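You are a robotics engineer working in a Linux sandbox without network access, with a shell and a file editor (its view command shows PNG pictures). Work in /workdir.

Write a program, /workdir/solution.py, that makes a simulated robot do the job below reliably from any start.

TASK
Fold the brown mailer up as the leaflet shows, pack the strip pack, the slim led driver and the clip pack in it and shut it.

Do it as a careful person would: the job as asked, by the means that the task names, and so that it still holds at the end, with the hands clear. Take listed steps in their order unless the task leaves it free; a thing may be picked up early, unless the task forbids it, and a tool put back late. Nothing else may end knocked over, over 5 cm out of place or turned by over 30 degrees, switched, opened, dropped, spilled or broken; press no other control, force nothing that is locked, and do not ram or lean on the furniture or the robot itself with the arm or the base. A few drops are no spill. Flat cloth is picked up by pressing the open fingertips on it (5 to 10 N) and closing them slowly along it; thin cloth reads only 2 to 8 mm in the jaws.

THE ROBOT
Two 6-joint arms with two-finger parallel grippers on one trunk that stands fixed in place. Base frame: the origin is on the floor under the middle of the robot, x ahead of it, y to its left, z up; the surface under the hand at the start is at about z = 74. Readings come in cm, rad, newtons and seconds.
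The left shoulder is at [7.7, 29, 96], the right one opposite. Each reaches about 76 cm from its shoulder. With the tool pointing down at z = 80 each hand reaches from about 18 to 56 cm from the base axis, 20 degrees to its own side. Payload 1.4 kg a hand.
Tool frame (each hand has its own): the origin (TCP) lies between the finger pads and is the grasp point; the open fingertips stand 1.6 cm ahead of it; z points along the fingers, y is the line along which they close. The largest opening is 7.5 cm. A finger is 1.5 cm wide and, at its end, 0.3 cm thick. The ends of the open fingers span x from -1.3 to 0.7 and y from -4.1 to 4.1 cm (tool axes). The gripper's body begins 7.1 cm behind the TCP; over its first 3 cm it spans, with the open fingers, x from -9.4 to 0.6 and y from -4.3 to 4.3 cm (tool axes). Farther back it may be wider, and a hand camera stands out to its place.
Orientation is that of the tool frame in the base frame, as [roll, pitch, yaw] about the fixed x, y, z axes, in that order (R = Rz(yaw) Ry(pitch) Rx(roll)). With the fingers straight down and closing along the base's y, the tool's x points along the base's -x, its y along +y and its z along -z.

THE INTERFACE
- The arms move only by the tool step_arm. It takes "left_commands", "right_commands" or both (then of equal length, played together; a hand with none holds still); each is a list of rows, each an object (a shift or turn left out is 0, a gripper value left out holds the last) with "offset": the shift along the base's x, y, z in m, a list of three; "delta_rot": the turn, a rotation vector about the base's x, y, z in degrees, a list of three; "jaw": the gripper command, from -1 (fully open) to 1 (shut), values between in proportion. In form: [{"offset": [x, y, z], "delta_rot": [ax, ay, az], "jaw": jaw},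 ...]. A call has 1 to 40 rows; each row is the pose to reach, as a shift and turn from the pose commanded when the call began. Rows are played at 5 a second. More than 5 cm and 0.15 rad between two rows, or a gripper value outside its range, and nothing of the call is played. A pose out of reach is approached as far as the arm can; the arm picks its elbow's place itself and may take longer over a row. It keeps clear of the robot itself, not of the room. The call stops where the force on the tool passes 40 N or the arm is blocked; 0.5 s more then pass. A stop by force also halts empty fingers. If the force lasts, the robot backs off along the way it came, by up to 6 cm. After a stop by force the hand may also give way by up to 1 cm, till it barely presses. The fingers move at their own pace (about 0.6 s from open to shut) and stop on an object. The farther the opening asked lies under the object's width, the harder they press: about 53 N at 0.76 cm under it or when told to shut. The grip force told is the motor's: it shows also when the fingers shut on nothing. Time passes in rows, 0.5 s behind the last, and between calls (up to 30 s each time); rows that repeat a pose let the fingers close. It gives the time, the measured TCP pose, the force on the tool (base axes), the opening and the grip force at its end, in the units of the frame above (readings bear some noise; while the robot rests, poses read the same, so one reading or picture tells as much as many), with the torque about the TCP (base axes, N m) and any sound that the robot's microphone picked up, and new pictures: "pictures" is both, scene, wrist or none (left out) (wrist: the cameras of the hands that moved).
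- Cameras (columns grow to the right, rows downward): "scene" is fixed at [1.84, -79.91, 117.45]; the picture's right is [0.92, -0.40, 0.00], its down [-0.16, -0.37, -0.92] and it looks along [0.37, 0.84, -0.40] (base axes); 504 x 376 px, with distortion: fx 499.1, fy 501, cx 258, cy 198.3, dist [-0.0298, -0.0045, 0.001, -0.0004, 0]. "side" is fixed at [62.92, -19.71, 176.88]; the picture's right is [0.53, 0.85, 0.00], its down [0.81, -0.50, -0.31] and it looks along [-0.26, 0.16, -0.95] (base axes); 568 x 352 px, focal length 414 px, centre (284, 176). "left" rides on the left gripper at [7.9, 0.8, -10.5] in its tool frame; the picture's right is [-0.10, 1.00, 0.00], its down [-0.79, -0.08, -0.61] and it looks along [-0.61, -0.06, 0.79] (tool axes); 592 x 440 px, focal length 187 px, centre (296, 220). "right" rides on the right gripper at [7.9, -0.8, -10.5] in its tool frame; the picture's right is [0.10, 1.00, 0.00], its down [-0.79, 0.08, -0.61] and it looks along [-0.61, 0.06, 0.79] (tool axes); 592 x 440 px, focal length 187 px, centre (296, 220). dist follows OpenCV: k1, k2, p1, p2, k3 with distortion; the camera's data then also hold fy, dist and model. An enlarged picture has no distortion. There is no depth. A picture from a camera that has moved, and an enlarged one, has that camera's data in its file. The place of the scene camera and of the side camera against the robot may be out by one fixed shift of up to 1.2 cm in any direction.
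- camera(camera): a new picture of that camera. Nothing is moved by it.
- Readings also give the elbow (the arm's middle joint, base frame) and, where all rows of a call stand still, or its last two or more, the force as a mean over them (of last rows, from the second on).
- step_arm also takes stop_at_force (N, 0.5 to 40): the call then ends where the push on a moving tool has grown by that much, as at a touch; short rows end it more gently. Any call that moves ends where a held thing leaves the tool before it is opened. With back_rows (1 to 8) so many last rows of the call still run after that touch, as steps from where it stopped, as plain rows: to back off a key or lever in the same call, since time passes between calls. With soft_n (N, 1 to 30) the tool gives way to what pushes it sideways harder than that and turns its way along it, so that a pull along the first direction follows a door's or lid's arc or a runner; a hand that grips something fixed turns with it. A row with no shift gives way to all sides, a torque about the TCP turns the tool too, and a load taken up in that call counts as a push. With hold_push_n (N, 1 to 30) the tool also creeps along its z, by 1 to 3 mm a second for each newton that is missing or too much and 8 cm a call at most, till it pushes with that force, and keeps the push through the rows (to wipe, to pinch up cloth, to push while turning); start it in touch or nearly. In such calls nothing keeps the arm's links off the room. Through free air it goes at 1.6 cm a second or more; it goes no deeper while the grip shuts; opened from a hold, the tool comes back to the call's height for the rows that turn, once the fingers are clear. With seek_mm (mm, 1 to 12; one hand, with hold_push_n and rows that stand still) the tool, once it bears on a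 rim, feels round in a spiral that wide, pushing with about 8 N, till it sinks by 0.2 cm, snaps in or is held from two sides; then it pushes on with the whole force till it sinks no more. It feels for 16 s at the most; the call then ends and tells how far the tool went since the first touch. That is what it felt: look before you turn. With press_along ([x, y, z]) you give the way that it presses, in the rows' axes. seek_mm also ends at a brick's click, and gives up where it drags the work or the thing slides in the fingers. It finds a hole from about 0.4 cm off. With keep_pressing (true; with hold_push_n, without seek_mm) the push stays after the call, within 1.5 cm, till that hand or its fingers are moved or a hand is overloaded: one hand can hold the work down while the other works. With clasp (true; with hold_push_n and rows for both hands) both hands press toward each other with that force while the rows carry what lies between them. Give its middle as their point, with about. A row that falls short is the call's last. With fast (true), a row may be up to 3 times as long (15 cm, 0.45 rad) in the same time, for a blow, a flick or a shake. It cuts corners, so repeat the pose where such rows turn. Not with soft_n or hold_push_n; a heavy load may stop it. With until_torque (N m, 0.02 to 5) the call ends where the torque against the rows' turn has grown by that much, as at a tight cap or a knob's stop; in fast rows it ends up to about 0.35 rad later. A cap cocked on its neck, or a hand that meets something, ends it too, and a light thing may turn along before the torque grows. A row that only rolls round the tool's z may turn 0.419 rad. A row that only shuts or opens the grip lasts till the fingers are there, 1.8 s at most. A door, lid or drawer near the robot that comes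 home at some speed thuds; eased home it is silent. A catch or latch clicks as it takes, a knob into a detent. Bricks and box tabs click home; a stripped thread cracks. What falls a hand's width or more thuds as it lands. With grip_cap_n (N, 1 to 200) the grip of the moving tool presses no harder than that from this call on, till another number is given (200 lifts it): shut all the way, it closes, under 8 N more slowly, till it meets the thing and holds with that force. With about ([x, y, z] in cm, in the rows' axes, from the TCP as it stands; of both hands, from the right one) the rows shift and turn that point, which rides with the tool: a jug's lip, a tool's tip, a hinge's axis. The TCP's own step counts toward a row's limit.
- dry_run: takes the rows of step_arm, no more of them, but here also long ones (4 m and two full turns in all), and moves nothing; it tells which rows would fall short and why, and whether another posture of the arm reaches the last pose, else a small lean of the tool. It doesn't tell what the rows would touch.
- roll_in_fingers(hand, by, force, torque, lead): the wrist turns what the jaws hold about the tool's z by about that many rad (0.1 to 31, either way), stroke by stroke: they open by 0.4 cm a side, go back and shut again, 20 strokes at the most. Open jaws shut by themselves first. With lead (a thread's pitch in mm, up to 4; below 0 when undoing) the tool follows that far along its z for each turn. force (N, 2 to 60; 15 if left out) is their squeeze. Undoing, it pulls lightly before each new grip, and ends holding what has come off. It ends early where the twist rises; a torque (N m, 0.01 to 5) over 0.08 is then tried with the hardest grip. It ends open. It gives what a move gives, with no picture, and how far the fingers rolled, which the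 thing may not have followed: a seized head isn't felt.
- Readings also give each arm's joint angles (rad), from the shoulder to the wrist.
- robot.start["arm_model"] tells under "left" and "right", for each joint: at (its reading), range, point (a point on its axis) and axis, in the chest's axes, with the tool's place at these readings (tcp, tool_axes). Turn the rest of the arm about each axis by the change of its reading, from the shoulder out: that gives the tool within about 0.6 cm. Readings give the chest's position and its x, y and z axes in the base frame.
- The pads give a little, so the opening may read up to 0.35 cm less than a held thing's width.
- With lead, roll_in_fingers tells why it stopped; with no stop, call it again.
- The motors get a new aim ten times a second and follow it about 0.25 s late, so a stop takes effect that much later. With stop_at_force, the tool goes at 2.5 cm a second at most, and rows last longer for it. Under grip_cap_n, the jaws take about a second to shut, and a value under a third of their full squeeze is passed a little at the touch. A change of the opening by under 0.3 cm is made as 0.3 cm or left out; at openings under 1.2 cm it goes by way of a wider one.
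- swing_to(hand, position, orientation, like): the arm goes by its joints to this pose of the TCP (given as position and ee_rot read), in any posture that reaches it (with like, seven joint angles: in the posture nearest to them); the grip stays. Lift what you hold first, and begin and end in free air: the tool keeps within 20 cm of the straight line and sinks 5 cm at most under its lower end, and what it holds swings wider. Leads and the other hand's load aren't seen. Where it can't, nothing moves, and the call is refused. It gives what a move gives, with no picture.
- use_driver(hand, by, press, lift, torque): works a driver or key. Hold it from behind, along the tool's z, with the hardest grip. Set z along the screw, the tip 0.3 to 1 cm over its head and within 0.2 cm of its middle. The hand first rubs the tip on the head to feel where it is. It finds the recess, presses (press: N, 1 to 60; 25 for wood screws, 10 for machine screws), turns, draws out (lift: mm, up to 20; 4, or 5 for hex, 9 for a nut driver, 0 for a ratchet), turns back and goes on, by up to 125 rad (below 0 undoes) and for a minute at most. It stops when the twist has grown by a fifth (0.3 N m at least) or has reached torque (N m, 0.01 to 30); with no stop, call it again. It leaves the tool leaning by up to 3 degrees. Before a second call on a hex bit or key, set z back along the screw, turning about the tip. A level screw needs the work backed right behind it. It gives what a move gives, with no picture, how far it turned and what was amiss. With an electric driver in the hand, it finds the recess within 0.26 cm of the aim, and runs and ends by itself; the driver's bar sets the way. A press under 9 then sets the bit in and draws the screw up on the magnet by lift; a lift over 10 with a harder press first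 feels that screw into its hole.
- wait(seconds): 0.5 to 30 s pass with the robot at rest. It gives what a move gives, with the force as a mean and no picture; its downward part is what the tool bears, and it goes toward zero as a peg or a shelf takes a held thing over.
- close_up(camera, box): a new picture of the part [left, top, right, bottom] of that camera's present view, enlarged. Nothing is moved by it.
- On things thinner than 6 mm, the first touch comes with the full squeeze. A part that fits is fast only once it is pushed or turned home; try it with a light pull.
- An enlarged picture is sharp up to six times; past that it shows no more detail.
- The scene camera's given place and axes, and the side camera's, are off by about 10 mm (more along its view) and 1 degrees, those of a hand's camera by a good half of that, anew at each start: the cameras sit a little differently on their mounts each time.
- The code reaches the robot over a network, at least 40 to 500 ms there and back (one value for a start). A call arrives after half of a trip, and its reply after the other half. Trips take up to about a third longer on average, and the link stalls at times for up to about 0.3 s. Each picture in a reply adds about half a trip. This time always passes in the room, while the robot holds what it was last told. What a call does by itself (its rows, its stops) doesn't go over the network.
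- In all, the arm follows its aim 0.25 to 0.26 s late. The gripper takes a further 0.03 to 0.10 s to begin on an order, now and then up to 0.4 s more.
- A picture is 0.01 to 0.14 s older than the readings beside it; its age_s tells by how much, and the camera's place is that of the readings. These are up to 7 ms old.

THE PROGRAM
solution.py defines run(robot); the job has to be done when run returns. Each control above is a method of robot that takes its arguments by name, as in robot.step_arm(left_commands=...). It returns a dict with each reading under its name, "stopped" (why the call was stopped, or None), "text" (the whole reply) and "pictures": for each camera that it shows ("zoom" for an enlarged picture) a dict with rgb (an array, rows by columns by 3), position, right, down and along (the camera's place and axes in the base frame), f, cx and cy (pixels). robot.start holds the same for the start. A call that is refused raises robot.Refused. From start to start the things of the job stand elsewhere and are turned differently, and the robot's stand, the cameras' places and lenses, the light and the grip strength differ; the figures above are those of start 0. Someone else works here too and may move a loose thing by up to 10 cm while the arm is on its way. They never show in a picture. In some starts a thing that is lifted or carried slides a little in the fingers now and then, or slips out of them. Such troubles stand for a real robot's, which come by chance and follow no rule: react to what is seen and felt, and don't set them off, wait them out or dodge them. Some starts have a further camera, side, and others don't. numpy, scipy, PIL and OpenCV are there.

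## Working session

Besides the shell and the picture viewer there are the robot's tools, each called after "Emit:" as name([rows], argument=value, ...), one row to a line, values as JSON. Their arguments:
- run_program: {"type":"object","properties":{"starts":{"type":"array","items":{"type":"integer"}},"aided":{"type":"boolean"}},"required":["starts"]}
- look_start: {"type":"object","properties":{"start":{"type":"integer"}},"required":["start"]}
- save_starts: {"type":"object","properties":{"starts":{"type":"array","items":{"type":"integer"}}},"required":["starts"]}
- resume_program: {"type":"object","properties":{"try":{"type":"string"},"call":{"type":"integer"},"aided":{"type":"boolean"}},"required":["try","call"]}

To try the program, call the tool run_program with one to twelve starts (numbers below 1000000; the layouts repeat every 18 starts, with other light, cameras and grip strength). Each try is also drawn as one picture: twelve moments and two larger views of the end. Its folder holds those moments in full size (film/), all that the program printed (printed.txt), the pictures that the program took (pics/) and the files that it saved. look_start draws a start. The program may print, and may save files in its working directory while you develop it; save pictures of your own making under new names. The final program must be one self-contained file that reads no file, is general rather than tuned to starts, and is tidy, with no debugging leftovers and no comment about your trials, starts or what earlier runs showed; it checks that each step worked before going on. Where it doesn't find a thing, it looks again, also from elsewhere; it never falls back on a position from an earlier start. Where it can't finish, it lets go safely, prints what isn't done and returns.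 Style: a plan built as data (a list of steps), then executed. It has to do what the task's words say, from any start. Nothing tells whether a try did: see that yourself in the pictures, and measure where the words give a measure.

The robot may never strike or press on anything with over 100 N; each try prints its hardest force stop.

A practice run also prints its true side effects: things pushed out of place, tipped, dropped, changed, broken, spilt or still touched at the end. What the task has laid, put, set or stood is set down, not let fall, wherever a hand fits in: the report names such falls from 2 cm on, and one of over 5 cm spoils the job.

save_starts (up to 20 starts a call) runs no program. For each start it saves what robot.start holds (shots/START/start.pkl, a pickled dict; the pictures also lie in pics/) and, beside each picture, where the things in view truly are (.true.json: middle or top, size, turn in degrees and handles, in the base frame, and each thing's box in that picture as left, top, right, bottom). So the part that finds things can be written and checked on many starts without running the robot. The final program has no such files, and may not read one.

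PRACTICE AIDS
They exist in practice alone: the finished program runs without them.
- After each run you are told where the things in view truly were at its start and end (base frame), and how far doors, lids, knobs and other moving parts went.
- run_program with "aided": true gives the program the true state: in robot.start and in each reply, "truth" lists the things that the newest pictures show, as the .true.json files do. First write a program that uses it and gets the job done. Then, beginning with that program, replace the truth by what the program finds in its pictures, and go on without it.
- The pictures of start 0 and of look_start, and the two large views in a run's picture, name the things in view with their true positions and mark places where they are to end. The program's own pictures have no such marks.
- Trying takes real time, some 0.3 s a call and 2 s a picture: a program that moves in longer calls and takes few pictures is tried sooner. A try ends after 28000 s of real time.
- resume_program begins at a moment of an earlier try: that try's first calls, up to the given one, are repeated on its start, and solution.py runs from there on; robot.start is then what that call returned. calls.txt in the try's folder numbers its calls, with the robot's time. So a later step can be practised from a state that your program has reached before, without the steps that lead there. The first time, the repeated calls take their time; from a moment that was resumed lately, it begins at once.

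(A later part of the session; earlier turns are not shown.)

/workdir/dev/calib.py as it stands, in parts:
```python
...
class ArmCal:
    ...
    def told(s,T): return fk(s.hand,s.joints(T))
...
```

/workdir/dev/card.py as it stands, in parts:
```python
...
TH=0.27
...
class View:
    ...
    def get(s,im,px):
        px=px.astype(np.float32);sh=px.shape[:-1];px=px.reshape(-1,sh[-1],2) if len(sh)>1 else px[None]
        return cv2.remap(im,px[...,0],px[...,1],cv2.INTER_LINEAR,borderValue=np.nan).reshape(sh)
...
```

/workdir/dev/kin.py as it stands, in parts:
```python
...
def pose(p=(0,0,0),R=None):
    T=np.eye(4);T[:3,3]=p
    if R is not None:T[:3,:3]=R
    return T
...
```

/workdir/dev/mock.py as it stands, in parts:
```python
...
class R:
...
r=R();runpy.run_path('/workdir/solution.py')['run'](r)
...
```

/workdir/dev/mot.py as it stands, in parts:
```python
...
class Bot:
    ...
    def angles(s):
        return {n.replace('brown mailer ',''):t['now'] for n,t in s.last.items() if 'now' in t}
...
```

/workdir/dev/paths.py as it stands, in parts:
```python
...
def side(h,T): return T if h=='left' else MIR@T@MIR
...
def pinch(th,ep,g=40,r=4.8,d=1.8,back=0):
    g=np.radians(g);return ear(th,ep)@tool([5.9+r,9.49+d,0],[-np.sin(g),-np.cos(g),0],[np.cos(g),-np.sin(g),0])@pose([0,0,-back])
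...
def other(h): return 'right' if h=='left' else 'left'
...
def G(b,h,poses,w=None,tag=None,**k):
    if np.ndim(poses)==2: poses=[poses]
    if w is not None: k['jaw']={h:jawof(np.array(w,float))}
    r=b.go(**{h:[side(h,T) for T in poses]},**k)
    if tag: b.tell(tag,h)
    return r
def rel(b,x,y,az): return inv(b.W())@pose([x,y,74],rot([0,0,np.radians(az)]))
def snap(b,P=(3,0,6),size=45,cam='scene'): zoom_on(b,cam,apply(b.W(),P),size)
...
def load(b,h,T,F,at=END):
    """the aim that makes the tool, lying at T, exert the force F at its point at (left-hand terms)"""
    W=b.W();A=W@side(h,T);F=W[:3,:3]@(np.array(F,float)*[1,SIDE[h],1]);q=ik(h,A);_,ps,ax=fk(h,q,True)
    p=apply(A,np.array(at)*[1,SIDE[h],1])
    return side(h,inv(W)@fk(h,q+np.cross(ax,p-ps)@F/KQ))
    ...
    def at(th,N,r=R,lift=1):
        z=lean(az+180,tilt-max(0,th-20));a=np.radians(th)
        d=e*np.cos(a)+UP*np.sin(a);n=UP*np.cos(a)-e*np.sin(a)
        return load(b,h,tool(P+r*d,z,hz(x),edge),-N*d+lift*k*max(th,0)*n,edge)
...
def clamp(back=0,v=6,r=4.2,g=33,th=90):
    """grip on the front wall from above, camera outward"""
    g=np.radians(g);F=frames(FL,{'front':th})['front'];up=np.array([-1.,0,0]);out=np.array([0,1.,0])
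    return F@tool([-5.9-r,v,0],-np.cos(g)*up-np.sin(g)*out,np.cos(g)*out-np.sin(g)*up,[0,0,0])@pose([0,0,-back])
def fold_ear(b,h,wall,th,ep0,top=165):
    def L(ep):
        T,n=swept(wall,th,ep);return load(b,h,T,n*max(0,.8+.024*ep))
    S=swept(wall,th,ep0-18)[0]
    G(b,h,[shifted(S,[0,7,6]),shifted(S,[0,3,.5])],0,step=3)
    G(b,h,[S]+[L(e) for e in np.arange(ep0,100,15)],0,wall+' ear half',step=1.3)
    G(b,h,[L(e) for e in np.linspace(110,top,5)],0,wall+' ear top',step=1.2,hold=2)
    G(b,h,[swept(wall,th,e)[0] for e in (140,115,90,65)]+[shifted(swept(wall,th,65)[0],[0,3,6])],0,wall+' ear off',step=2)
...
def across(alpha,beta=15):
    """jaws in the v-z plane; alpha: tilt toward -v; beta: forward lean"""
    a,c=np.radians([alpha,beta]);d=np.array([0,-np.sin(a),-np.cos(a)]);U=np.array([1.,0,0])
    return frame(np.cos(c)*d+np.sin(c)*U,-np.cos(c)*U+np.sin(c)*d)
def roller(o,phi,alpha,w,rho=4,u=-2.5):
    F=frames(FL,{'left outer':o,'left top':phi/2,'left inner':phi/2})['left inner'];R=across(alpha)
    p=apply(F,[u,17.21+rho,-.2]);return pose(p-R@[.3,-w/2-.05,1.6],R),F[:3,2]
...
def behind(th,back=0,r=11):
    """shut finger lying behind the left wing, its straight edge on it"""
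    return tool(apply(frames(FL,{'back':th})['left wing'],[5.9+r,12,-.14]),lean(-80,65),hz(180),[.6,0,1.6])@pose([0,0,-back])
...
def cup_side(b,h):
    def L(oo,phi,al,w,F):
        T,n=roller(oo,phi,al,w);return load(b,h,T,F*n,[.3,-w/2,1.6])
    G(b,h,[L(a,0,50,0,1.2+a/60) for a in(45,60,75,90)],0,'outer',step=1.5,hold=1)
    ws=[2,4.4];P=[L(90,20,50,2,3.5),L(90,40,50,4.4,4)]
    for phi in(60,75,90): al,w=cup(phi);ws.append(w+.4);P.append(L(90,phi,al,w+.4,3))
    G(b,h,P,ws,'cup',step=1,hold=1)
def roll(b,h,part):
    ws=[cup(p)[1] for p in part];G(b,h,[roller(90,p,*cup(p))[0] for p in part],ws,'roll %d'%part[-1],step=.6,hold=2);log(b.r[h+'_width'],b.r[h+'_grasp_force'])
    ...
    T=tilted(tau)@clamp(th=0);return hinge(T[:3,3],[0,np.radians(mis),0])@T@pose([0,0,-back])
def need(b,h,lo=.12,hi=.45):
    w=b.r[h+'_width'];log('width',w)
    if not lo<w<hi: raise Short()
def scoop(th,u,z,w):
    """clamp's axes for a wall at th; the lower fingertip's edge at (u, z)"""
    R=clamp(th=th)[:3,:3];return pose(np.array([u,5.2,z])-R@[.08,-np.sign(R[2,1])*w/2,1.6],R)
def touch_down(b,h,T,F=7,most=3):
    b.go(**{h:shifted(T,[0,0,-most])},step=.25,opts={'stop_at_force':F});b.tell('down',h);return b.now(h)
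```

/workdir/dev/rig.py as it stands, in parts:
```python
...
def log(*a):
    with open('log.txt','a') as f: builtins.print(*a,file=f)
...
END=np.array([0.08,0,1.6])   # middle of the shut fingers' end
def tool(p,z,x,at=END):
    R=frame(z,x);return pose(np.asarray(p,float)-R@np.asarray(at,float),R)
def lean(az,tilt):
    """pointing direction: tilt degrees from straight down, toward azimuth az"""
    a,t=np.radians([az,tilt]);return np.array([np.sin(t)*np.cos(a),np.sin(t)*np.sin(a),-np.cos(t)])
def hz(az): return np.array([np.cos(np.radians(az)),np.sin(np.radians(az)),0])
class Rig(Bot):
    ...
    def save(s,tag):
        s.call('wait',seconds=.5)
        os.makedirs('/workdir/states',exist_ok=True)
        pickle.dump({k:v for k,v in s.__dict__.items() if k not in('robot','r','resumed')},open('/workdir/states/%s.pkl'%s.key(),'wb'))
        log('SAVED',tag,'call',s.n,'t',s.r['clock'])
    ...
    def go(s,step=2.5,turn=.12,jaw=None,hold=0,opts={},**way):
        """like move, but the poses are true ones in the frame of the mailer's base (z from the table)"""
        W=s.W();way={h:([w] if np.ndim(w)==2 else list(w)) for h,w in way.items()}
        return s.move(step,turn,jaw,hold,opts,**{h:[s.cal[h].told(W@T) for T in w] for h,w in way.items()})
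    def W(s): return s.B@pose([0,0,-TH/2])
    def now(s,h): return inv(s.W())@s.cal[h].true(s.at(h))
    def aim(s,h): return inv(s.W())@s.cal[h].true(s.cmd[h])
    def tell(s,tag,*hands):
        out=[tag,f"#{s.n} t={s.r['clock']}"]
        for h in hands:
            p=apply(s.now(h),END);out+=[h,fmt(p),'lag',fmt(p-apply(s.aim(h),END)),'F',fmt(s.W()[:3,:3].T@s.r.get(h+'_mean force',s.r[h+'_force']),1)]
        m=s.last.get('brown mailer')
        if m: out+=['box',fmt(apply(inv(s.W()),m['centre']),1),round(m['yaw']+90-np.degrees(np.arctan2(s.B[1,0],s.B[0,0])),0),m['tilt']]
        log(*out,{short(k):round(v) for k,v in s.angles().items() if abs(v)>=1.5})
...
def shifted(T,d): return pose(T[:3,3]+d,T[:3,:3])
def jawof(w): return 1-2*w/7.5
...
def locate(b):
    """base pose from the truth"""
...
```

```bash
cd /workdir && ./L 230; ./P zoom 2 1
```

```text
/workdir/runs/055_start2/
state off by [-2.1, -0.62, 4.36, 1.78, 0.63, -2.48, 5.59]
resumed /workdir/states/126.9_51.54_17.91_84.02_51.05_-17.82_83.89.pkl
round #53 t=136.1 left [-11.72, 8.22, 9.13] lag [0.03, 0.02, 0.29] F [0.9, 1.0, 1.0] box [0.1, 0.1, 1.3] 0.0 11 {'back': 74}
under #54 t=139.1 left [-9.76, 5.37, 1.68] lag [-0.17, 0.17, 0.1] F [-2.4, 0.5, 1.9] box [0.2, 0.1, 1.0] -1.0 7 {'back': 71}
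lifted #55 t=140.4 left [-9.07, 5.26, 3.48] lag [-0.32, 0.06, -0.09] F [0.5, -1.1, -2.8] box [0.4, 0.0, 1.6] -1.0 13 {'back': 77}
clamp #58 t=142.8 left [-8.06, 5.1, 3.72] lag [0.22, -0.1, 0.63] F [-4.0, 1.4, 3.9] box [0.8, -0.1, 0.4] -1.0 2 {'front': 46, 'back': 67}
width 0.25
free #60 t=146.5 right [6.35, -17.98, 12.56] lag [0.14, 0.08, -0.08] F [6.2, -0.1, -1.5] box [0.9, -0.1, 0.4] -1.0 2 {'front': 45, 'Rbe': -4}
upright #61 t=149.0 left [-4.64, 4.96, 5.0] lag [1.21, -0.24, 0.56] F [-2.5, -0.2, 1.6] box [1.5, -0.3, 0.4] -2.0 2 {'front': 83, 'Rbe': -4, 'back': 68, 'Lbe': -4}
  note #62: ["stopped in row 5 (left hand): the force on the tool changed by as much as was asked; the commanded pose now lies on the row's line, as far along as the tool got"]
  stopped: stopped in row 5 (left hand): the force on the tool changed by as much as was asked; the commanded pose now lies on the row's line, as far along as the tool got
down #62 t=150.7 left [-4.66, 4.89, 4.58] lag [0.0, 0.0, 0.0] F [-0.8, 0.9, 2.4] box [1.4, -0.3, 0.2] -2.0 0 {'front': 86, 'Rbe': -4, 'back': 68, 'Lbe': -4}
box at [45.9, -1.9] -9.9
[-6.25, 5.86, 5.95] [-5.9, 6.0, 4.34]
SAVED clamped call 65 t 152.7
['079_zoom.png', '087_zoom.png']
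```

View /workdir/tmp/a.png

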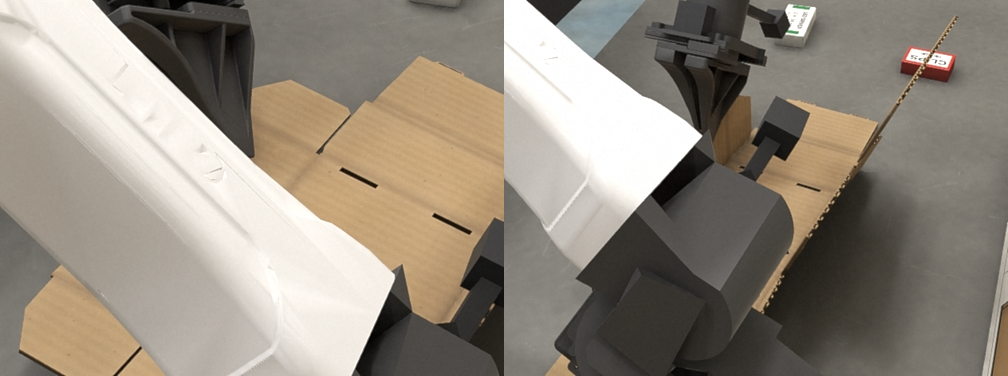

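```bash
cd /workdir
cat >> dev/paths.py <<'EOF'
def settle(b,h,T,n=1,dz=0):
    """aims beyond T (left-hand terms) by what the hand lags"""
    T=side(h,T)
    for i in range(n):
        N,A=b.now(h),b.aim(h);R=T[:3,:3]@N[:3,:3].T;p=A[:3,3]+T[:3,3]-N[:3,3];p[2]=T[2,3]+dz
        b.go(**{h:pose(p,R@A[:3,:3])},step=.6,hold=1)
    b.tell('settled',h);b.held=b.aim(h)
def carry(b,o,x,y,az):
    M=rel(b,x,y,az);A=b.aim(o);b.go(**{o:[shifted(A,[0,0,.4]),shifted(M@A,[0,0,.4]),M@A]},step=1.5,hold=1);b.B=b.B@M;b.tell('carried',o)
def raise_side(b,h):
    o=other(h);A=b.aim(o)
    def L(oo,phi,al,w,F):
        T,n=roller(oo,phi,al,w);return load(b,h,T,F*n,[.3,-w/2,1.6])
    S=lambda v,z:pose(np.array([-2.5,v,z])-across(50)@END,across(50))
    b.go(**{o:shifted(A,[0,0,2.8]),h:side(h,S(27,6))},jaw={h:1},step=3)
    G(b,h,[S(26,.9),S(22,.9)],0,'under',step=1.3)
    b.go(**{o:A,h:side(h,roller(18,0,50,0)[0])},step=1)
    G(b,h,[L(a,0,50,0,1.2+a/60) for a in(30,45,60,75,90)],0,'outer',step=1.5,hold=1)
EOF
cat > solution.py <<'EOF'
import sys;sys.path.insert(0,'/workdir/dev')
from paths import *
@guarded
def run(b):
    h='left';o=other(h);s=SIDE[h];b.n=52
    P=lambda th,ep,back=0:pinch(th,ep,46,3.7,2.1,back)
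    b.B=pose([44.57,-1.38,74+TH/2],rot([0,0,np.radians(-8.4)]));b.cmd={o:b.cal[o].told(b.W()@side(o,P(63,0))),h:b.at(h)}
    G(b,h,[tool([-2,20,17],lean(-80,30),hz(180)),shifted(scoop(56,-13,8,5),[0,3,0])],5,'round',step=4)
    G(b,h,[scoop(56,-13.8,4,5),scoop(55,-13.4,.8,5),scoop(50,-10,.7,5)],5,'under',step=1.2)
    G(b,h,[scoop(50,-9.6,2.5,5),scoop(50,-9.6,2.5,2.5),scoop(50,-8.4,2.9,.3)],[5,2.5,0],'clamp',step=.4,hold=3);need(b,h)
    G(b,o,P(63,0),3,hold=2);G(b,o,[P(63,0,5),shifted(P(63,0,5),[-3,3,6])],3,'free',step=2)
    G(b,h,[shifted(clamp(th=a),[0,0,1]) for a in(60,75,94)],0,'upright',step=1.2,hold=1)
    touch_down(b,h,side(h,shifted(clamp(th=94),[0,0,1])));log(fmt(b.now(h)[:3,3]),fmt(clamp()[:3,3]))
    locate(b);carry(b,h,40,0,0);locate(b);C=clamp();C[2,3]=b.now(h)[2,3];settle(b,h,C,1,-.2);locate(b)
    b.save('clamped')
    fold_ear(b,o,'back',b.angles().get('back wall',72),-4)
    fold_ear(b,o,'front',90,0);locate(b)
    G(b,o,clamp(7),4,step=3);G(b,o,clamp(),4,'in',step=1.5);G(b,o,clamp(),0,'clamp',hold=2);need(b,o)
    A=b.now(h);b.go(**{h:A},jaw={h:jawof(3)},hold=2);b.go(**{h:A@pose([0,0,-7])},step=3)
    settle(b,o,clamp(),1,-.3);locate(b);b.save('swapped')
    fold_ear(b,h,'back',b.angles().get('back wall',72),-4)
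    fold_ear(b,h,'front',90,0);locate(b)
    b.tell('',o);snap(b);b.save('ears')
EOF
python3 dev/mock.py 126.9
```

```text
mock time 89 []
```

Emit:
resume_program(try="054_start2", call=52, aided=true)

```text
start 2: the program ran to its end; ended at 144 s after 5 calls; force stops 0; side effects: mailer front is still touched; mailer right back ear is still touched; picture: runs/056_start2/film.png
truly, at the start (base frame, cm): brown mailer middle [36.3, 6.1, 74.1], turned -97.0 degrees; strip pack middle [26.1, -25.4, 74.8], turned -113.0 degrees; brown mailer inside top [36.7, 6.0, 74.3], turned -97.0 degrees; slim led driver middle [41.6, 39.9, 74.9], turned -89.0 degrees; clip pack middle [58.9, 34.8, 74.8], turned 174.0 degrees; brown mailer right front ear middle [25.9, -4.9, 74.1], turned to -0.0 degrees (shut 90.0, open 0.0); blue plug middle [26.3, 65.8, 74.7], turned -90.0 degrees; brown mailer right outer wall middle [34.8, -7.0, 74.1], turned to -0.0 degrees (shut 90.0, open 0.0); brown mailer right wall top middle [34.4, -10.7, 74.1], turned to 0.0 degrees (shut 90.0, open 0.0); brown mailer right inner wall middle [33.9, -14.3, 74.1], turned to 0.0 degrees (shut 90.0, open 0.0); brown mailer front wall middle [27.2, 7.1, 74.1], turned to 0.0 degrees (shut 90.0, open 0.0); blue test lead middle [40.7, 65.7, 74.3]; brown mailer right back ear middle [44.0, -7.0, 74.1], turned to 0.0 degrees (shut 90.0, open 0.0); brown mailer back wall middle [45.5, 5.0, 74.1], turned to -0.0 degrees (shut 90.0, open 0.0); brown mailer left front ear middle [28.7, 19.2, 74.1], turned to -0.0 degrees (shut 90.0, open 0.0); brown mailer right lid wing middle [53.3, -7.2, 74.1], turned to 0.0 degrees (shut 90.0, open 0.0)
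truly, at the end (base frame, cm): brown mailer middle [45.0, -1.6, 75.2], turned -98.0 degrees; strip pack middle [25.9, -26.6, 74.8], turned -119.0 degrees; brown mailer inside top [45.4, -1.6, 75.2], turned -98.0 degrees; slim led driver middle [41.6, 39.9, 74.9], turned -89.0 degrees; clip pack middle [58.9, 34.8, 74.8], turned 174.0 degrees; brown mailer right back ear middle [50.4, -14.6, 77.1], turned to 0.5 degrees (shut 90.0, open 0.0); brown mailer front wall middle [36.7, -0.4, 78.2], turned to 29.5 degrees (shut 90.0, open 0.0); brown mailer left front ear middle [38.5, 11.6, 78.2], turned to 0.3 degrees (shut 90.0, open 0.0); brown mailer right lid wing middle [54.5, -14.2, 85.4], turned to 0.0 degrees (shut 90.0, open 0.0); brown mailer right outer wall middle [43.1, -14.6, 75.2], turned to 0.0 degrees (shut 90.0, open 0.0); brown mailer right wall top middle [42.6, -18.3, 75.2], turned to 0.0 degrees (shut 90.0, open 0.0); brown mailer right inner wall middle [42.1, -21.9, 75.2], turned to -0.0 degrees (shut 90.0, open 0.0); brown mailer left outer wall middle [46.9, 11.5, 75.2], turned to 1.0 degrees (shut 90.0, open 0.0); brown mailer back wall middle [52.2, -2.6, 77.2], turned to 74.1 degrees (shut 90.0, open 0.0); brown mailer left wall top middle [47.4, 15.1, 75.3], turned to -0.0 degrees (shut 90.0, open 0.0); brown mailer lid middle [56.1, -3.1, 85.4], turned to -0.2 degrees (shut 90.0, open 0.0)
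truly, parts that move: brown mailer right front ear turns from 90 (shut) to 0 (open) degrees: -0 at the start, -0 to 0.7 on the way, 0.7 at the end; brown mailer right outer wall turns from 90 (shut) to 0 (open) degrees: -0 at the start, -0 to 0.3 on the way, 0 at the end; brown mailer right wall top turns from 90 (shut) to 0 (open) degrees: 0 at the start, 0 to 0 on the way, 0 at the end; brown mailer right inner wall turns from 90 (shut) to 0 (open) degrees: 0 at the start, 0 to 0 on the way, -0 at the end; brown mailer front wall turns from 90 (shut) to 0 (open) degrees: 0 at the start, 0 to 29.5 on the way, 29.5 at the end; brown mailer right back ear turns from 90 (shut) to 0 (open) degrees: 0 at the start, -0.1 to 12 on the way, 0.5 at the end; brown mailer back wall turns from 90 (shut) to 0 (open) degrees: -0 at the start, -0 to 89.1 on the way, 74.1 at the end; brown mailer left front ear turns from 90 (shut) to 0 (open) degrees: -0 at the start, -0 to 0.3 on the way, 0.3 at the end
```

```bash
cd /workdir && ./L 215
```

```text
/workdir/runs/056_start2/
state off by [-2.1, -0.62, 4.36, 1.78, 0.63, -2.48, 5.59]
resumed /workdir/states/126.9_51.54_17.91_84.02_51.05_-17.82_83.89.pkl
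round #53 t=136.3 left [-10.9, 8.24, 9.67] lag [0.03, 0.04, 0.27] F [2.0, 0.5, -0.2] box [0.1, 0.1, 1.3] 0.0 11 {'back': 74}
under #54 t=139.3 left [-8.2, 5.27, 2.51] lag [-0.11, 0.07, 0.2] F [-0.6, 0.1, 3.0] box [0.1, 0.1, 1.3] 0.0 11 {'back': 74}
clamp #55 t=142.8 left [-7.78, 5.06, 3.74] lag [0.5, -0.14, 0.74] F [-3.5, 1.4, 4.5] box [0.5, -0.2, 1.2] 0.0 10 {'front': 30, 'back': 74}
width 0.74
ABORT
at #55 t=142.8 left [-7.78, 5.06, 3.74] lag [0.5, -0.14, 0.74] F [-3.5, 1.4, 4.5] right [7.9, -11.61, 3.41] lag [0.32, -0.02, -0.02] F [-1.5, -0.3, 0.4] box [0.5, -0.2, 1.2] 0.0 10 {'front': 30, 'back': 74}
```

```bash
cd /workdir && sed -i "s/def need(b,h,lo=.12,hi=.45):/def need(b,h,lo=.12,hi=1.):/; s/log('width',w)/log('width',w,b.r[h+'_grasp_force'])/" dev/paths.py && sed -i "s/^    touch_down(b,h/    need(b,h);touch_down(b,h/" solution.py
```

```text
(no output)
```

Emit:
resume_program(try="054_start2", call=52, aided=true)

```text
start 2: the program ran to its end; ended at 223 s after 36 calls; force stops 0; side effects: mailer front is still touched; picture: runs/057_start2/film.png
truly, at the start (base frame, cm): brown mailer middle [36.3, 6.1, 74.1], turned -97.0 degrees; strip pack middle [26.1, -25.4, 74.8], turned -113.0 degrees; brown mailer inside top [36.7, 6.0, 74.3], turned -97.0 degrees; slim led driver middle [41.6, 39.9, 74.9], turned -89.0 degrees; clip pack middle [58.9, 34.8, 74.8], turned 174.0 degrees; brown mailer right front ear middle [25.9, -4.9, 74.1], turned to -0.0 degrees (shut 90.0, open 0.0); blue plug middle [26.3, 65.8, 74.7], turned -90.0 degrees; brown mailer right outer wall middle [34.8, -7.0, 74.1], turned to -0.0 degrees (shut 90.0, open 0.0); brown mailer right wall top middle [34.4, -10.7, 74.1], turned to 0.0 degrees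 (shut 90.0, open 0.0); brown mailer right inner wall middle [33.9, -14.3, 74.1], turned to 0.0 degrees (shut 90.0, open 0.0); brown mailer front wall middle [27.2, 7.1, 74.1], turned to 0.0 degrees (shut 90.0, open 0.0); blue test lead middle [40.7, 65.7, 74.3]; brown mailer right back ear middle [44.0, -7.0, 74.1], turned to 0.0 degrees (shut 90.0, open 0.0); brown mailer back wall middle [45.5, 5.0, 74.1], turned to -0.0 degrees (shut 90.0, open 0.0); brown mailer left front ear middle [28.7, 19.2, 74.1], turned to -0.0 degrees (shut 90.0, open 0.0); brown mailer right lid wing middle [53.3, -7.2, 74.1], turned to 0.0 degrees (shut 90.0, open 0.0)
truly, at the end (base frame, cm): brown mailer middle [40.1, 0.1, 74.2], turned -91.0 degrees; strip pack middle [25.9, -26.6, 74.8], turned -119.0 degrees; brown mailer inside top [40.5, 0.1, 74.3], turned -91.0 degrees; slim led driver middle [41.6, 39.9, 74.9], turned -89.0 degrees; clip pack middle [58.9, 34.8, 74.8], turned 174.0 degrees; brown mailer right front ear middle [36.7, -9.3, 77.4], turned to 91.5 degrees (shut 90.0, open 0.0); brown mailer front wall middle [34.2, 0.2, 77.5], turned to 89.7 degrees (shut 90.0, open 0.0); brown mailer left front ear middle [37.0, 9.5, 77.4], turned to 92.2 degrees (shut 90.0, open 0.0); brown mailer left wall top middle [40.5, 17.0, 74.2], turned to -0.0 degrees (shut 90.0, open 0.0); brown mailer left outer wall middle [40.4, 13.3, 74.2], turned to 0.2 degrees (shut 90.0, open 0.0); brown mailer left back ear middle [44.6, 9.5, 78.0], turned to 90.4 degrees (shut 90.0, open 0.0); brown mailer left inner wall middle [40.5, 20.6, 74.2], turned to -0.0 degrees (shut 90.0, open 0.0); brown mailer right outer wall middle [39.9, -13.1, 74.2], turned to 0.1 degrees (shut 90.0, open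 0.0); brown mailer right back ear middle [44.2, -9.4, 78.0], turned to 90.8 degrees (shut 90.0, open 0.0); brown mailer left lid wing middle [49.7, 11.1, 86.2], turned to 0.0 degrees (shut 90.0, open 0.0); brown mailer right wall top middle [39.8, -16.8, 74.2], turned to -0.0 degrees (shut 90.0, open 0.0)
truly, parts that move: brown mailer right front ear turns from 90 (shut) to 0 (open) degrees: -0 at the start, -0 to 172 on the way, 91.5 at the end; brown mailer right outer wall turns from 90 (shut) to 0 (open) degrees: -0 at the start, -0 to 0.3 on the way, 0.1 at the end; brown mailer right wall top turns from 90 (shut) to 0 (open) degrees: 0 at the start, 0 to 0 on the way, -0 at the end; brown mailer right inner wall turns from 90 (shut) to 0 (open) degrees: 0 at the start, 0 to 0 on the way, -0 at the end; brown mailer front wall turns from 90 (shut) to 0 (open) degrees: 0 at the start, 0 to 91.3 on the way, 89.7 at the end; brown mailer right back ear turns from 90 (shut) to 0 (open) degrees: 0 at the start, -4 to 172 on the way, 90.8 at the end; brown mailer back wall turns from 90 (shut) to 0 (open) degrees: -0 at the start, -0 to 89.1 on the way, 73.9 at the end; brown mailer left front ear turns from 90 (shut) to 0 (open) degrees: -0 at the start, -0 to 172 on the way, 92.2 at the end
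```

```bash
cd /workdir && ./L 215 | tail -n +6
```

```text
clamp #55 t=142.6 left [-7.73, 5.04, 3.86] lag [0.56, -0.16, 0.87] F [-3.3, 1.0, 4.3] box [0.3, -0.1, 1.2] 0.0 10 {'front': 32, 'back': 74}
width 0.53 7.4
free #57 t=146.3 right [6.31, -17.97, 12.48] lag [0.09, 0.09, -0.16] F [5.4, -1.3, -1.0] box [0.3, -0.1, 1.2] 0.0 10 {'front': 32, 'Rbe': -4, 'back': 74}
upright #58 t=149.3 left [-4.89, 5.01, 4.48] lag [0.82, -0.19, 0.54] F [-3.1, 0.9, 2.0] box [0.8, -0.3, 0.9] -1.0 7 {'front': 84, 'Rbe': -4, 'back': 74, 'Lbe': -4}
width 0.22 58.1
  note #59: ["stopped in row 8 (left hand): the force on the tool changed by as much as was asked; the commanded pose now lies on the row's line, as far along as the tool got"]
  stopped: stopped in row 8 (left hand): the force on the tool changed by as much as was asked; the commanded pose now lies on the row's line, as far along as the tool got
down #59 t=151.7 left [-4.93, 4.98, 3.05] lag [0.0, 0.0, 0.0] F [-0.6, 0.0, 2.6] box [0.7, -0.3, 0.2] -2.0 0 {'front': 91, 'Rbe': -4, 'back': 74, 'Lbe': -4}
[-4.87, 5.8, 4.43] [-5.9, 6.0, 4.34]
box at [45.24, -1.8] -9.7
carried #60 t=154.1 left [-5.24, 5.01, 3.18] lag [0.53, -0.16, 0.13] F [0.9, -0.5, 2.4] box [0.7, -0.1, 0.3] -1.0 1 {'front': 89, 'Rbe': -4, 'back': 74, 'Lbe': -4}
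box at [40.7, -0.08] -0.6
settled #61 t=155.2 left [-6.02, 5.05, 3.1] lag [0.41, -0.3, 0.13] F [1.1, 0.3, 0.5] box [0.0, -0.0, 0.2] -0.0 0 {'front': 89, 'Rbe': -4, 'back': 74, 'Lbe': -4}
box at [40.7, -0.06] -0.6
SAVED clamped call 62 t 156.4
back ear half #64 t=164.5 right [1.83, -9.79, 2.83] lag [-0.06, -0.13, -0.33] F [2.5, -1.7, -1.3] box [-0.1, -0.0, 0.2] 1.0 0 {'Rbe': 92, 'front': 89, 'back': 83}
back ear top #65 t=166.9 right [6.02, -5.24, 2.39] lag [-0.14, 0.09, -0.24] F [-1.2, -1.4, 2.6] box [-0.1, -0.0, 0.2] 1.0 0 {'Rbe': 172, 'front': 89, 'back': 65}
back ear off #66 t=169.8 right [2.62, -14.71, 8.33] lag [0.07, -0.0, -0.39] F [-0.6, 0.2, -2.2] box [-0.1, -0.0, 0.2] 1.0 0 {'front': 89, 'Rbe': 91, 'back': 70}
front ear half #68 t=175.5 right [-1.22, -9.41, 1.86] lag [0.13, -0.1, -0.15] F [-2.6, -0.5, 2.3] box [0.1, 0.1, 0.2] 1.0 0 {'Rfe': 97, 'front': 89, 'Rbe': 91, 'back': 71}
front ear top #69 t=178.6 right [-5.24, -5.15, 1.48] lag [0.91, 0.09, -0.17] F [4.5, -2.4, -0.6] box [-0.7, 0.1, 0.1] -0.0 0 {'Rfe': 172, 'front': 91, 'Rbe': 91, 'back': 72, 'Lbe': -4}
front ear off #70 t=181.8 right [-2.02, -14.62, 7.31] lag [-0.05, 0.08, -0.4] F [0.8, 0.3, -2.1] box [-0.6, 0.1, 0.2] -0.0 0 {'front': 91, 'Rfe': 92, 'Rbe': 91, 'back': 72}
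box at [40.1, -0.04] -1.2
in #72 t=188.8 right [-5.97, -5.21, 2.9] lag [-0.07, -0.01, -0.05] F [-1.3, -2.9, 1.3] box [-0.0, 0.0, 0.2] 0.0 0 {'Rfe': 92, 'front': 91, 'Rbe': 91, 'back': 72, 'Lbe': -4}
clamp #73 t=190.4 right [-5.91, -5.21, 2.91] lag [-0.01, -0.01, -0.04] F [-1.2, -1.1, 0.5] box [-0.1, -0.1, 0.2] 0.0 0 {'Rfe': 92, 'front': 91, 'Rbe': 91, 'back': 72, 'Lbe': -4}
width 0.22 57.6
settled #76 t=194.2 right [-5.81, -5.27, 2.81] lag [0.13, -0.07, 0.16] F [0.1, -0.3, 10.4] box [0.1, -0.1, 0.2] -1.0 0 {'Rfe': 92, 'front': 90, 'Rbe': 91, 'back': 72, 'Lbe': -4}
box at [40.18, -0.06] -1.7
SAVED swapped call 77 t 195.4
back ear half #79 t=203.7 left [1.84, 9.82, 3.04] lag [-0.15, 0.16, -0.25] F [3.0, 0.3, -3.0] box [0.0, -0.0, 0.2] -0.0 0 {'Lbe': 92, 'Rfe': 92, 'front': 90, 'Rbe': 91, 'back': 82}
back ear top #80 t=206.0 left [5.77, 5.27, 2.58] lag [-0.4, -0.1, -0.02] F [-0.5, 0.3, 2.9] box [0.1, -0.0, 0.2] -0.0 0 {'Lbe': 172, 'Rfe': 92, 'front': 90, 'back': 74, 'Rbe': 91}
back ear off #81 t=209.0 left [2.47, 14.76, 8.51] lag [-0.17, 0.05, -0.33] F [0.1, 0.1, -1.4] box [0.1, -0.0, 0.2] -0.0 0 {'Rfe': 92, 'front': 90, 'Lbe': 90, 'Rbe': 91}
front ear half #83 t=214.7 left [-1.48, 9.45, 1.9] lag [-0.11, 0.14, -0.09] F [-3.1, 1.8, 1.2] box [0.2, -0.1, 0.2] -1.0 0 {'Lfe': 97, 'Rfe': 92, 'front': 90, 'Lbe': 90, 'Rbe': 91, 'back': 74}
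front ear top #84 t=217.8 left [-4.98, 5.25, 1.49] lag [1.19, 0.03, -0.16] F [7.4, 4.3, 0.2] box [-0.3, 0.3, 0.1] 2.0 0 {'Lfe': 172, 'Rfe': 92, 'front': 90, 'Lbe': 90, 'Rbe': 91, 'back': 74}
front ear off #85 t=220.8 left [-2.1, 14.76, 7.38] lag [-0.13, 0.05, -0.33] F [-0.6, -0.5, -2.6] box [-0.1, 0.2, 0.2] 1.0 0 {'Rfe': 92, 'front': 90, 'Lfe': 92, 'Lbe': 90, 'Rbe': 91}
box at [40.1, 0.1] -1.1
 #85 t=220.8 right [-5.85, -5.23, 2.82] lag [0.09, 0.1, 0.16] F [-1.2, -0.7, 8.6] box [0.0, 0.0, 0.2] 0.0 0 {'Rfe': 92, 'front': 90, 'Lfe': 92, 'Lbe': 90, 'Rbe': 91}
SAVED ears call 88 t 222.7
```

```bash
cd /workdir && for r in 044 046 048; do echo "== $r"; tail -n +5 runs/${r}_start2/solution.py; done
```

```text
== 044
    h='left';o=other(h);s=SIDE[h];locate(b)
    G(b,h,[behind(48,6),behind(48)],0,'behind',step=3)
    G(b,h,[behind(t) for t in(65,80,93)],0,'up',step=1.5,hold=1)
    G(b,h,[behind(82),behind(72),behind(72,7)],0,'off',step=2)
    b.save('wall up')
    roll_side(b,h)
    snap(b,(0,6,4));b.save('left side')
== 046
    h='left';o=other(h);s=SIDE[h]
    G(b,o,shifted(clamp(),[0,0,-.3]),hold=1);locate(b)
    raise_side(b,h);G(b,h,[roller(a,0,50,0)[0] for a in(70,50,30)],0,'back',step=2);locate(b)
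    P=lambda th,ep,back=0:pinch(th,ep,46,3.7,2.1,back)
    G(b,o,clamp(),3,hold=2);G(b,o,[clamp(6),shifted(clamp(6),[0,8,3]),P(72,-3,7)],3,'free',step=3)
    G(b,o,P(72,-3),3,'in',step=1.5);G(b,o,P(72,-3),0,hold=2)
    G(b,o,shifted(P(91,-3),[0,0,-.5]),0,'up',step=1,hold=1);locate(b)
    b.save('back held')
    cup_side(b,h)
    for part in((105,120),(135,150),(160,170),(180,)): roll(b,h,part)
    T=roller(90,180,*cup(180))[0]
    G(b,h,T,0,'squeeze',hold=3);log(b.r[h+'_width'],b.r[h+'_grasp_force'])
    G(b,h,T,4,'open',hold=4);snap(b,(0,6,4))
== 048
    h='left';o=other(h);s=SIDE[h]
    cup_side(b,h);locate(b)
    roll(b,h,(105,120,135))
    def S(alpha,w,z):
        R=across(alpha);return pose(np.array([-2.5,10.02,z])-R@[.3,w/2,1.6],R)
    G(b,h,[S(15,4.6,1.6),S(8,4.2,1.0)],[4.6,4.2],'deep',step=.5,hold=2);log(b.r[h+'_width'],b.r[h+'_grasp_force'])
    for w in(3.2,2.5,1.8,1.0):
        G(b,h,S(2*(w-1),w,1.),w,'w %.1f'%w,step=.3,hold=3);log(b.r[h+'_width'],b.r[h+'_grasp_force'])
    G(b,h,S(0,1,1.),0,'squeeze',hold=3);log(b.r[h+'_width'],b.r[h+'_grasp_force'])
    G(b,h,S(0,1,1.),3,'open',hold=4);G(b,h,S(0,1,9.),3,'up');snap(b,(0,6,4));b.save('left side')
```

```bash
cd /workdir && cat >> dev/paths.py <<'EOF'
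def repush(b,h,th0):
    G(b,h,[shifted(behind(th0-14,7),[-4,3,0]),behind(th0-14,6),behind(th0-14)],0,'behind',step=3)
    G(b,h,[behind(t) for t in(80,95)],0,'up',step=1.5,hold=1)
    G(b,h,[behind(84),behind(76),behind(76,8)],0,'off',step=2)
def Sq(alpha,w,z,u=-2.5,beta=15):
    R=across(alpha,beta);return pose(np.array([u,10.02,z])-R@[.3,w/2,1.6],R)
EOF
cat > solution.py <<'EOF'
import sys;sys.path.insert(0,'/workdir/dev')
from paths import *
@guarded
def run(b):
    h='left';o=other(h);s=SIDE[h]
    say=lambda:log(b.r[h+'_width'],b.r[h+'_grasp_force'])
    raise_side(b,h);G(b,h,[roller(a,0,50,0)[0] for a in(70,50,30)]+[shifted(roller(25,0,50,0)[0],[0,5,3]),shifted(roller(25,0,50,0)[0],[0,5,12])],0,'back',step=2);locate(b)
    repush(b,h,72)
    G(b,h,[shifted(roller(25,0,50,0)[0],[0,5,12]),shifted(roller(25,0,50,0)[0],[0,5,3]),roller(25,0,50,0)[0]],0,'again',step=3)
    b.save('ready')
    cup_side(b,h)
    roll(b,h,(105,120,135))
    G(b,h,[Sq(15,4.6,1.6),Sq(8,4.2,1.0)],[4.6,4.2],'deep',step=.5,hold=2);say()
    for w in(2.5,1.8,1.1):
        G(b,h,Sq(2*(w-1),w,1.),w,'w %.1f'%w,step=.3,hold=3);say()
    G(b,h,Sq(0,1.1,.4),1.1,'down',hold=3,step=.3);say()
    G(b,h,Sq(0,1,1.),1.5,'ease',hold=4);G(b,h,Sq(0,1,1.),3,'open',hold=4);G(b,h,Sq(0,1,9.),3,'up');snap(b,(0,6,4));b.save('left side')
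EOF
python3 dev/mock.py 222.7
```

```text
mock time 46 []
```

Emit:
resume_program(try="057_start2", call=88, aided=true)

```text
start 2: the program ran to its end; ended at 276 s after 26 calls; force stops 0; side effects: mailer front is still touched; mailer left inner is still touched; picture: runs/058_start2/film.png
truly, at the start (base frame, cm): brown mailer middle [36.3, 6.1, 74.1], turned -97.0 degrees; strip pack middle [26.1, -25.4, 74.8], turned -113.0 degrees; brown mailer inside top [36.7, 6.0, 74.3], turned -97.0 degrees; slim led driver middle [41.6, 39.9, 74.9], turned -89.0 degrees; clip pack middle [58.9, 34.8, 74.8], turned 174.0 degrees; brown mailer right front ear middle [25.9, -4.9, 74.1], turned to -0.0 degrees (shut 90.0, open 0.0); blue plug middle [26.3, 65.8, 74.7], turned -90.0 degrees; brown mailer right outer wall middle [34.8, -7.0, 74.1], turned to -0.0 degrees (shut 90.0, open 0.0); brown mailer right wall top middle [34.4, -10.7, 74.1], turned to 0.0 degrees (shut 90.0, open 0.0); brown mailer right inner wall middle [33.9, -14.3, 74.1], turned to 0.0 degrees (shut 90.0, open 0.0); brown mailer front wall middle [27.2, 7.1, 74.1], turned to 0.0 degrees (shut 90.0, open 0.0); blue test lead middle [40.7, 65.7, 74.3]; brown mailer right back ear middle [44.0, -7.0, 74.1], turned to 0.0 degrees (shut 90.0, open 0.0); brown mailer back wall middle [45.5, 5.0, 74.1], turned to -0.0 degrees (shut 90.0, open 0.0); brown mailer left front ear middle [28.7, 19.2, 74.1], turned to -0.0 degrees (shut 90.0, open 0.0); brown mailer right lid wing middle [53.3, -7.2, 74.1], turned to 0.0 degrees (shut 90.0, open 0.0)
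truly, at the end (base frame, cm): brown mailer middle [40.9, 0.0, 74.3], turned -93.0 degrees; strip pack middle [25.9, -26.6, 74.8], turned -119.0 degrees; brown mailer inside top [41.3, 0.0, 74.5], turned -93.0 degrees; slim led driver middle [41.6, 39.9, 74.9], turned -89.0 degrees; clip pack middle [58.9, 34.8, 74.8], turned 174.0 degrees; brown mailer left inner wall middle [41.4, 10.2, 81.7], turned to 64.0 degrees (shut 90.0, open 0.0); brown mailer right front ear middle [37.2, -9.3, 77.5], turned to 91.4 degrees (shut 90.0, open 0.0); brown mailer front wall middle [35.0, 0.2, 77.7], turned to 88.3 degrees (shut 90.0, open 0.0); brown mailer left front ear middle [38.0, 9.6, 77.8], turned to 89.4 degrees (shut 90.0, open 0.0); brown mailer left wall top middle [41.6, 13.4, 80.4], turned to 42.8 degrees (shut 90.0, open 0.0); brown mailer left outer wall middle [41.5, 11.7, 77.3], turned to 55.8 degrees (shut 90.0, open 0.0); brown mailer left back ear middle [45.1, 9.3, 78.0], turned to 88.8 degrees (shut 90.0, open 0.0); brown mailer right outer wall middle [40.3, -13.2, 74.2], turned to 0.9 degrees (shut 90.0, open 0.0); brown mailer right back ear middle [44.2, -9.7, 77.7], turned to 90.7 degrees (shut 90.0, open 0.0); brown mailer left lid wing middle [48.9, 10.7, 86.8], turned to 3.8 degrees (shut 90.0, open 0.0); brown mailer right wall top middle [40.2, -16.9, 74.2], turned to -0.0 degrees (shut 90.0, open 0.0)
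truly, parts that move: brown mailer right front ear turns from 90 (shut) to 0 (open) degrees: -0 at the start, -0 to 172 on the way, 91.4 at the end; brown mailer right outer wall turns from 90 (shut) to 0 (open) degrees: -0 at the start, -0 to 0.9 on the way, 0.9 at the end; brown mailer right wall top turns from 90 (shut) to 0 (open) degrees: 0 at the start, 0 to 0 on the way, -0 at the end; brown mailer right inner wall turns from 90 (shut) to 0 (open) degrees: 0 at the start, 0 to 0 on the way, -0 at the end; brown mailer front wall turns from 90 (shut) to 0 (open) degrees: 0 at the start, 0 to 91.3 on the way, 88.3 at the end; brown mailer right back ear turns from 90 (shut) to 0 (open) degrees: 0 at the start, -4 to 172 on the way, 90.7 at the end; brown mailer back wall turns from 90 (shut) to 0 (open) degrees: -0 at the start, -0 to 92.3 on the way, 82.9 at the end; brown mailer left front ear turns from 90 (shut) to 0 (open) degrees: -0 at the start, -0 to 172 on the way, 89.4 at the end
```

```bash
cd /workdir && ./L 235 | tail -n +4
```

```text
under #90 t=227.8 left [-2.43, 22.4, 0.39] lag [0.07, 0.4, -0.51] F [0.5, 4.3, -1.5] box [0.1, -0.8, 1.3] -1.0 9 {'Rfe': 92, 'front': 80, 'Rbe': 91, 'Louter': 2, 'back': 74, 'Lfe': 92}
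outer #92 t=232.6 left [-2.62, 9.92, 11.65] lag [-0.21, 0.14, -0.17] F [2.5, 2.2, -1.6] box [0.5, -0.3, 0.1] -1.0 0 {'Rfe': 92, 'Linner': 6, 'front': 89, 'Ltop': 7, 'Lfe': 92, 'Louter': 84, 'Rbe': 91, 'Lbe': 90}
back #93 t=236.8 left [-2.46, 25.38, 16.42] lag [-0.17, 0.08, -0.34] F [0.6, -0.4, -2.0] box [0.5, -0.3, 0.1] -1.0 0 {'Rfe': 92, 'front': 89, 'Rbe': 91, 'back': 75, 'Lfe': 92}
box at [40.6, -0.24] -2.3
behind #94 t=239.3 left [12.21, 12.15, 9.53] lag [-0.15, 0.08, 0.11] F [-0.7, 0.2, 2.8] box [-0.0, 0.0, 0.1] 0.0 0 {'Rfe': 92, 'front': 89, 'Lbe': 90, 'Rbe': 91, 'back': 75}
up #95 t=241.3 left [5.61, 12.1, 10.9] lag [0.01, 0.03, -0.24] F [1.7, 0.4, -1.7] box [-0.0, 0.0, 0.2] 0.0 0 {'Lwing': 8, 'Rfe': 92, 'front': 89, 'Lbe': 90, 'Rbe': 91, 'Louter': 39, 'Lfe': 92}
off #96 t=243.4 left [7.86, 19.21, 14.05] lag [-0.09, -0.01, -0.14] F [-4.3, -1.3, -0.1] box [-0.0, 0.0, 0.1] 0.0 0 {'Rfe': 92, 'front': 89, 'Rbe': 91, 'back': 92}
again #97 t=246.4 left [-2.33, 20.27, 4.88] lag [-0.05, -0.03, 0.12] F [-0.2, 0.2, 1.5] box [-0.0, 0.0, 0.1] 0.0 0 {'Rfe': 92, 'front': 89, 'Rbe': 91, 'Louter': 39, 'Lfe': 92, 'back': 92, 'Lbe': 90}
SAVED ready call 98 t 247.6
outer #99 t=251.1 left [-2.47, 10.11, 11.29] lag [-0.05, 0.33, -0.53] F [0.5, 1.9, -2.3] box [0.2, -0.3, 0.2] -2.0 0 {'Linner': 3, 'Rfe': 92, 'front': 89, 'Ltop': 4, 'Lfe': 92, 'Louter': 86, 'Rbe': 91, 'Lwing': 4, 'Lbe': 90}
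cup #100 t=254.1 left [-2.46, 7.85, 4.97] lag [-0.0, -0.53, 0.56] F [-0.2, 0.4, 1.4] box [0.2, -0.3, 0.1] -2.0 0 {'Lfe': 92, 'Ltop': 69, 'Louter': 90, 'Rfe': 91, 'Linner': 15, 'front': 89, 'Lbe': 93, 'Rbe': 91, 'Lwing': 4}
roll 135 #101 t=256.4 left [-2.32, 7.85, 3.88] lag [-0.03, -0.36, 0.23] F [-1.4, 0.9, 1.9] box [0.2, -0.3, 0.1] -2.0 0 {'Lfe': 92, 'Ltop': 76, 'Louter': 90, 'Linner': 56, 'Rfe': 91, 'front': 89, 'Lbe': 94, 'Rbe': 91, 'Lwing': 4}
4.0 0.3
deep #102 t=258.8 left [-2.16, 7.72, 1.51] lag [0.13, -0.23, 0.16] F [-2.1, 1.0, 2.8] box [0.2, -0.3, 0.1] -2.0 0 {'Lfe': 92, 'Linner': 73, 'Louter': 89, 'Rfe': 91, 'Ltop': 77, 'front': 89, 'Lbe': 90, 'Rbe': 91, 'back': 82}
4.03 0.8
w 2.5 #103 t=260.7 left [-2.16, 8.46, 1.21] lag [0.13, -0.31, 0.09] F [-1.5, 1.4, 2.2] box [0.2, -0.2, 0.1] -1.0 0 {'Lfe': 90, 'Linner': 89, 'Louter': 89, 'Rfe': 91, 'Ltop': 76, 'front': 89, 'Lbe': 89, 'Rbe': 91, 'back': 82}
2.54 0.6
w 1.8 #104 t=262.4 left [-2.19, 8.83, 1.16] lag [0.1, -0.29, 0.08] F [-2.5, 2.0, 2.4] box [0.2, -0.2, 0.1] -1.0 0 {'Lfe': 90, 'Louter': 89, 'Linner': 98, 'Rfe': 91, 'Ltop': 74, 'front': 89, 'Lbe': 90, 'Rbe': 91, 'back': 83}
1.67 7.7
  note #105: ['stopped in row 3 (left hand): the held thing left the tool; the commanded pose is now the measured one']
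  note #106: ['stopped in row 1 (left hand): the held thing left the tool; the commanded pose is now the measured one']
w 1.1 #107 t=267.1 left [-2.17, 9.21, 1.14] lag [0.12, -0.26, 0.08] F [-2.7, 1.6, 0.8] box [0.2, -0.2, 0.2] -1.0 0 {'Lfe': 90, 'Louter': 90, 'Linner': 108, 'Rfe': 91, 'Ltop': 69, 'front': 89, 'Lbe': 90, 'Rbe': 91, 'back': 83}
1.15 1.7
down #108 t=269.0 left [-2.18, 9.3, 0.67] lag [0.11, -0.17, 0.21] F [0.0, 0.1, 2.0] box [0.2, -0.2, 0.2] -1.0 0 {'Lfe': 90, 'Louter': 90, 'Linner': 110, 'Rfe': 91, 'Ltop': 69, 'front': 89, 'Lbe': 90, 'Rbe': 91, 'back': 83}
1.05 0.3
ease #109 t=270.7 left [-2.17, 9.29, 0.97] lag [0.12, -0.23, -0.08] F [0.1, -0.6, -2.2] box [0.3, -0.0, 0.2] -1.0 0 {'Lfe': 90, 'Louter': 90, 'Linner': 108, 'Rfe': 91, 'Ltop': 68, 'front': 89, 'Lbe': 90, 'Rbe': 91, 'back': 83}
open #110 t=272.6 left [-2.13, 9.31, 1.02] lag [0.15, -0.21, -0.03] F [2.1, -1.8, -1.5] box [0.3, -0.0, 0.2] -1.0 0 {'Lfe': 90, 'Louter': 89, 'Linner': 102, 'Rfe': 91, 'Ltop': 67, 'front': 89, 'Lbe': 89, 'Rbe': 91, 'back': 83}
up #111 t=274.2 left [-2.35, 9.47, 8.84] lag [-0.06, -0.05, -0.22] F [0.5, -0.3, -2.0] box [0.3, 0.3, 0.3] -1.0 1 {'Linner': 64, 'Rfe': 91, 'front': 88, 'Lfe': 89, 'Ltop': 43, 'Louter': 56, 'Lbe': 89, 'Rbe': 91, 'Lwing': 4}
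SAVED left side call 114 t 276.1
```

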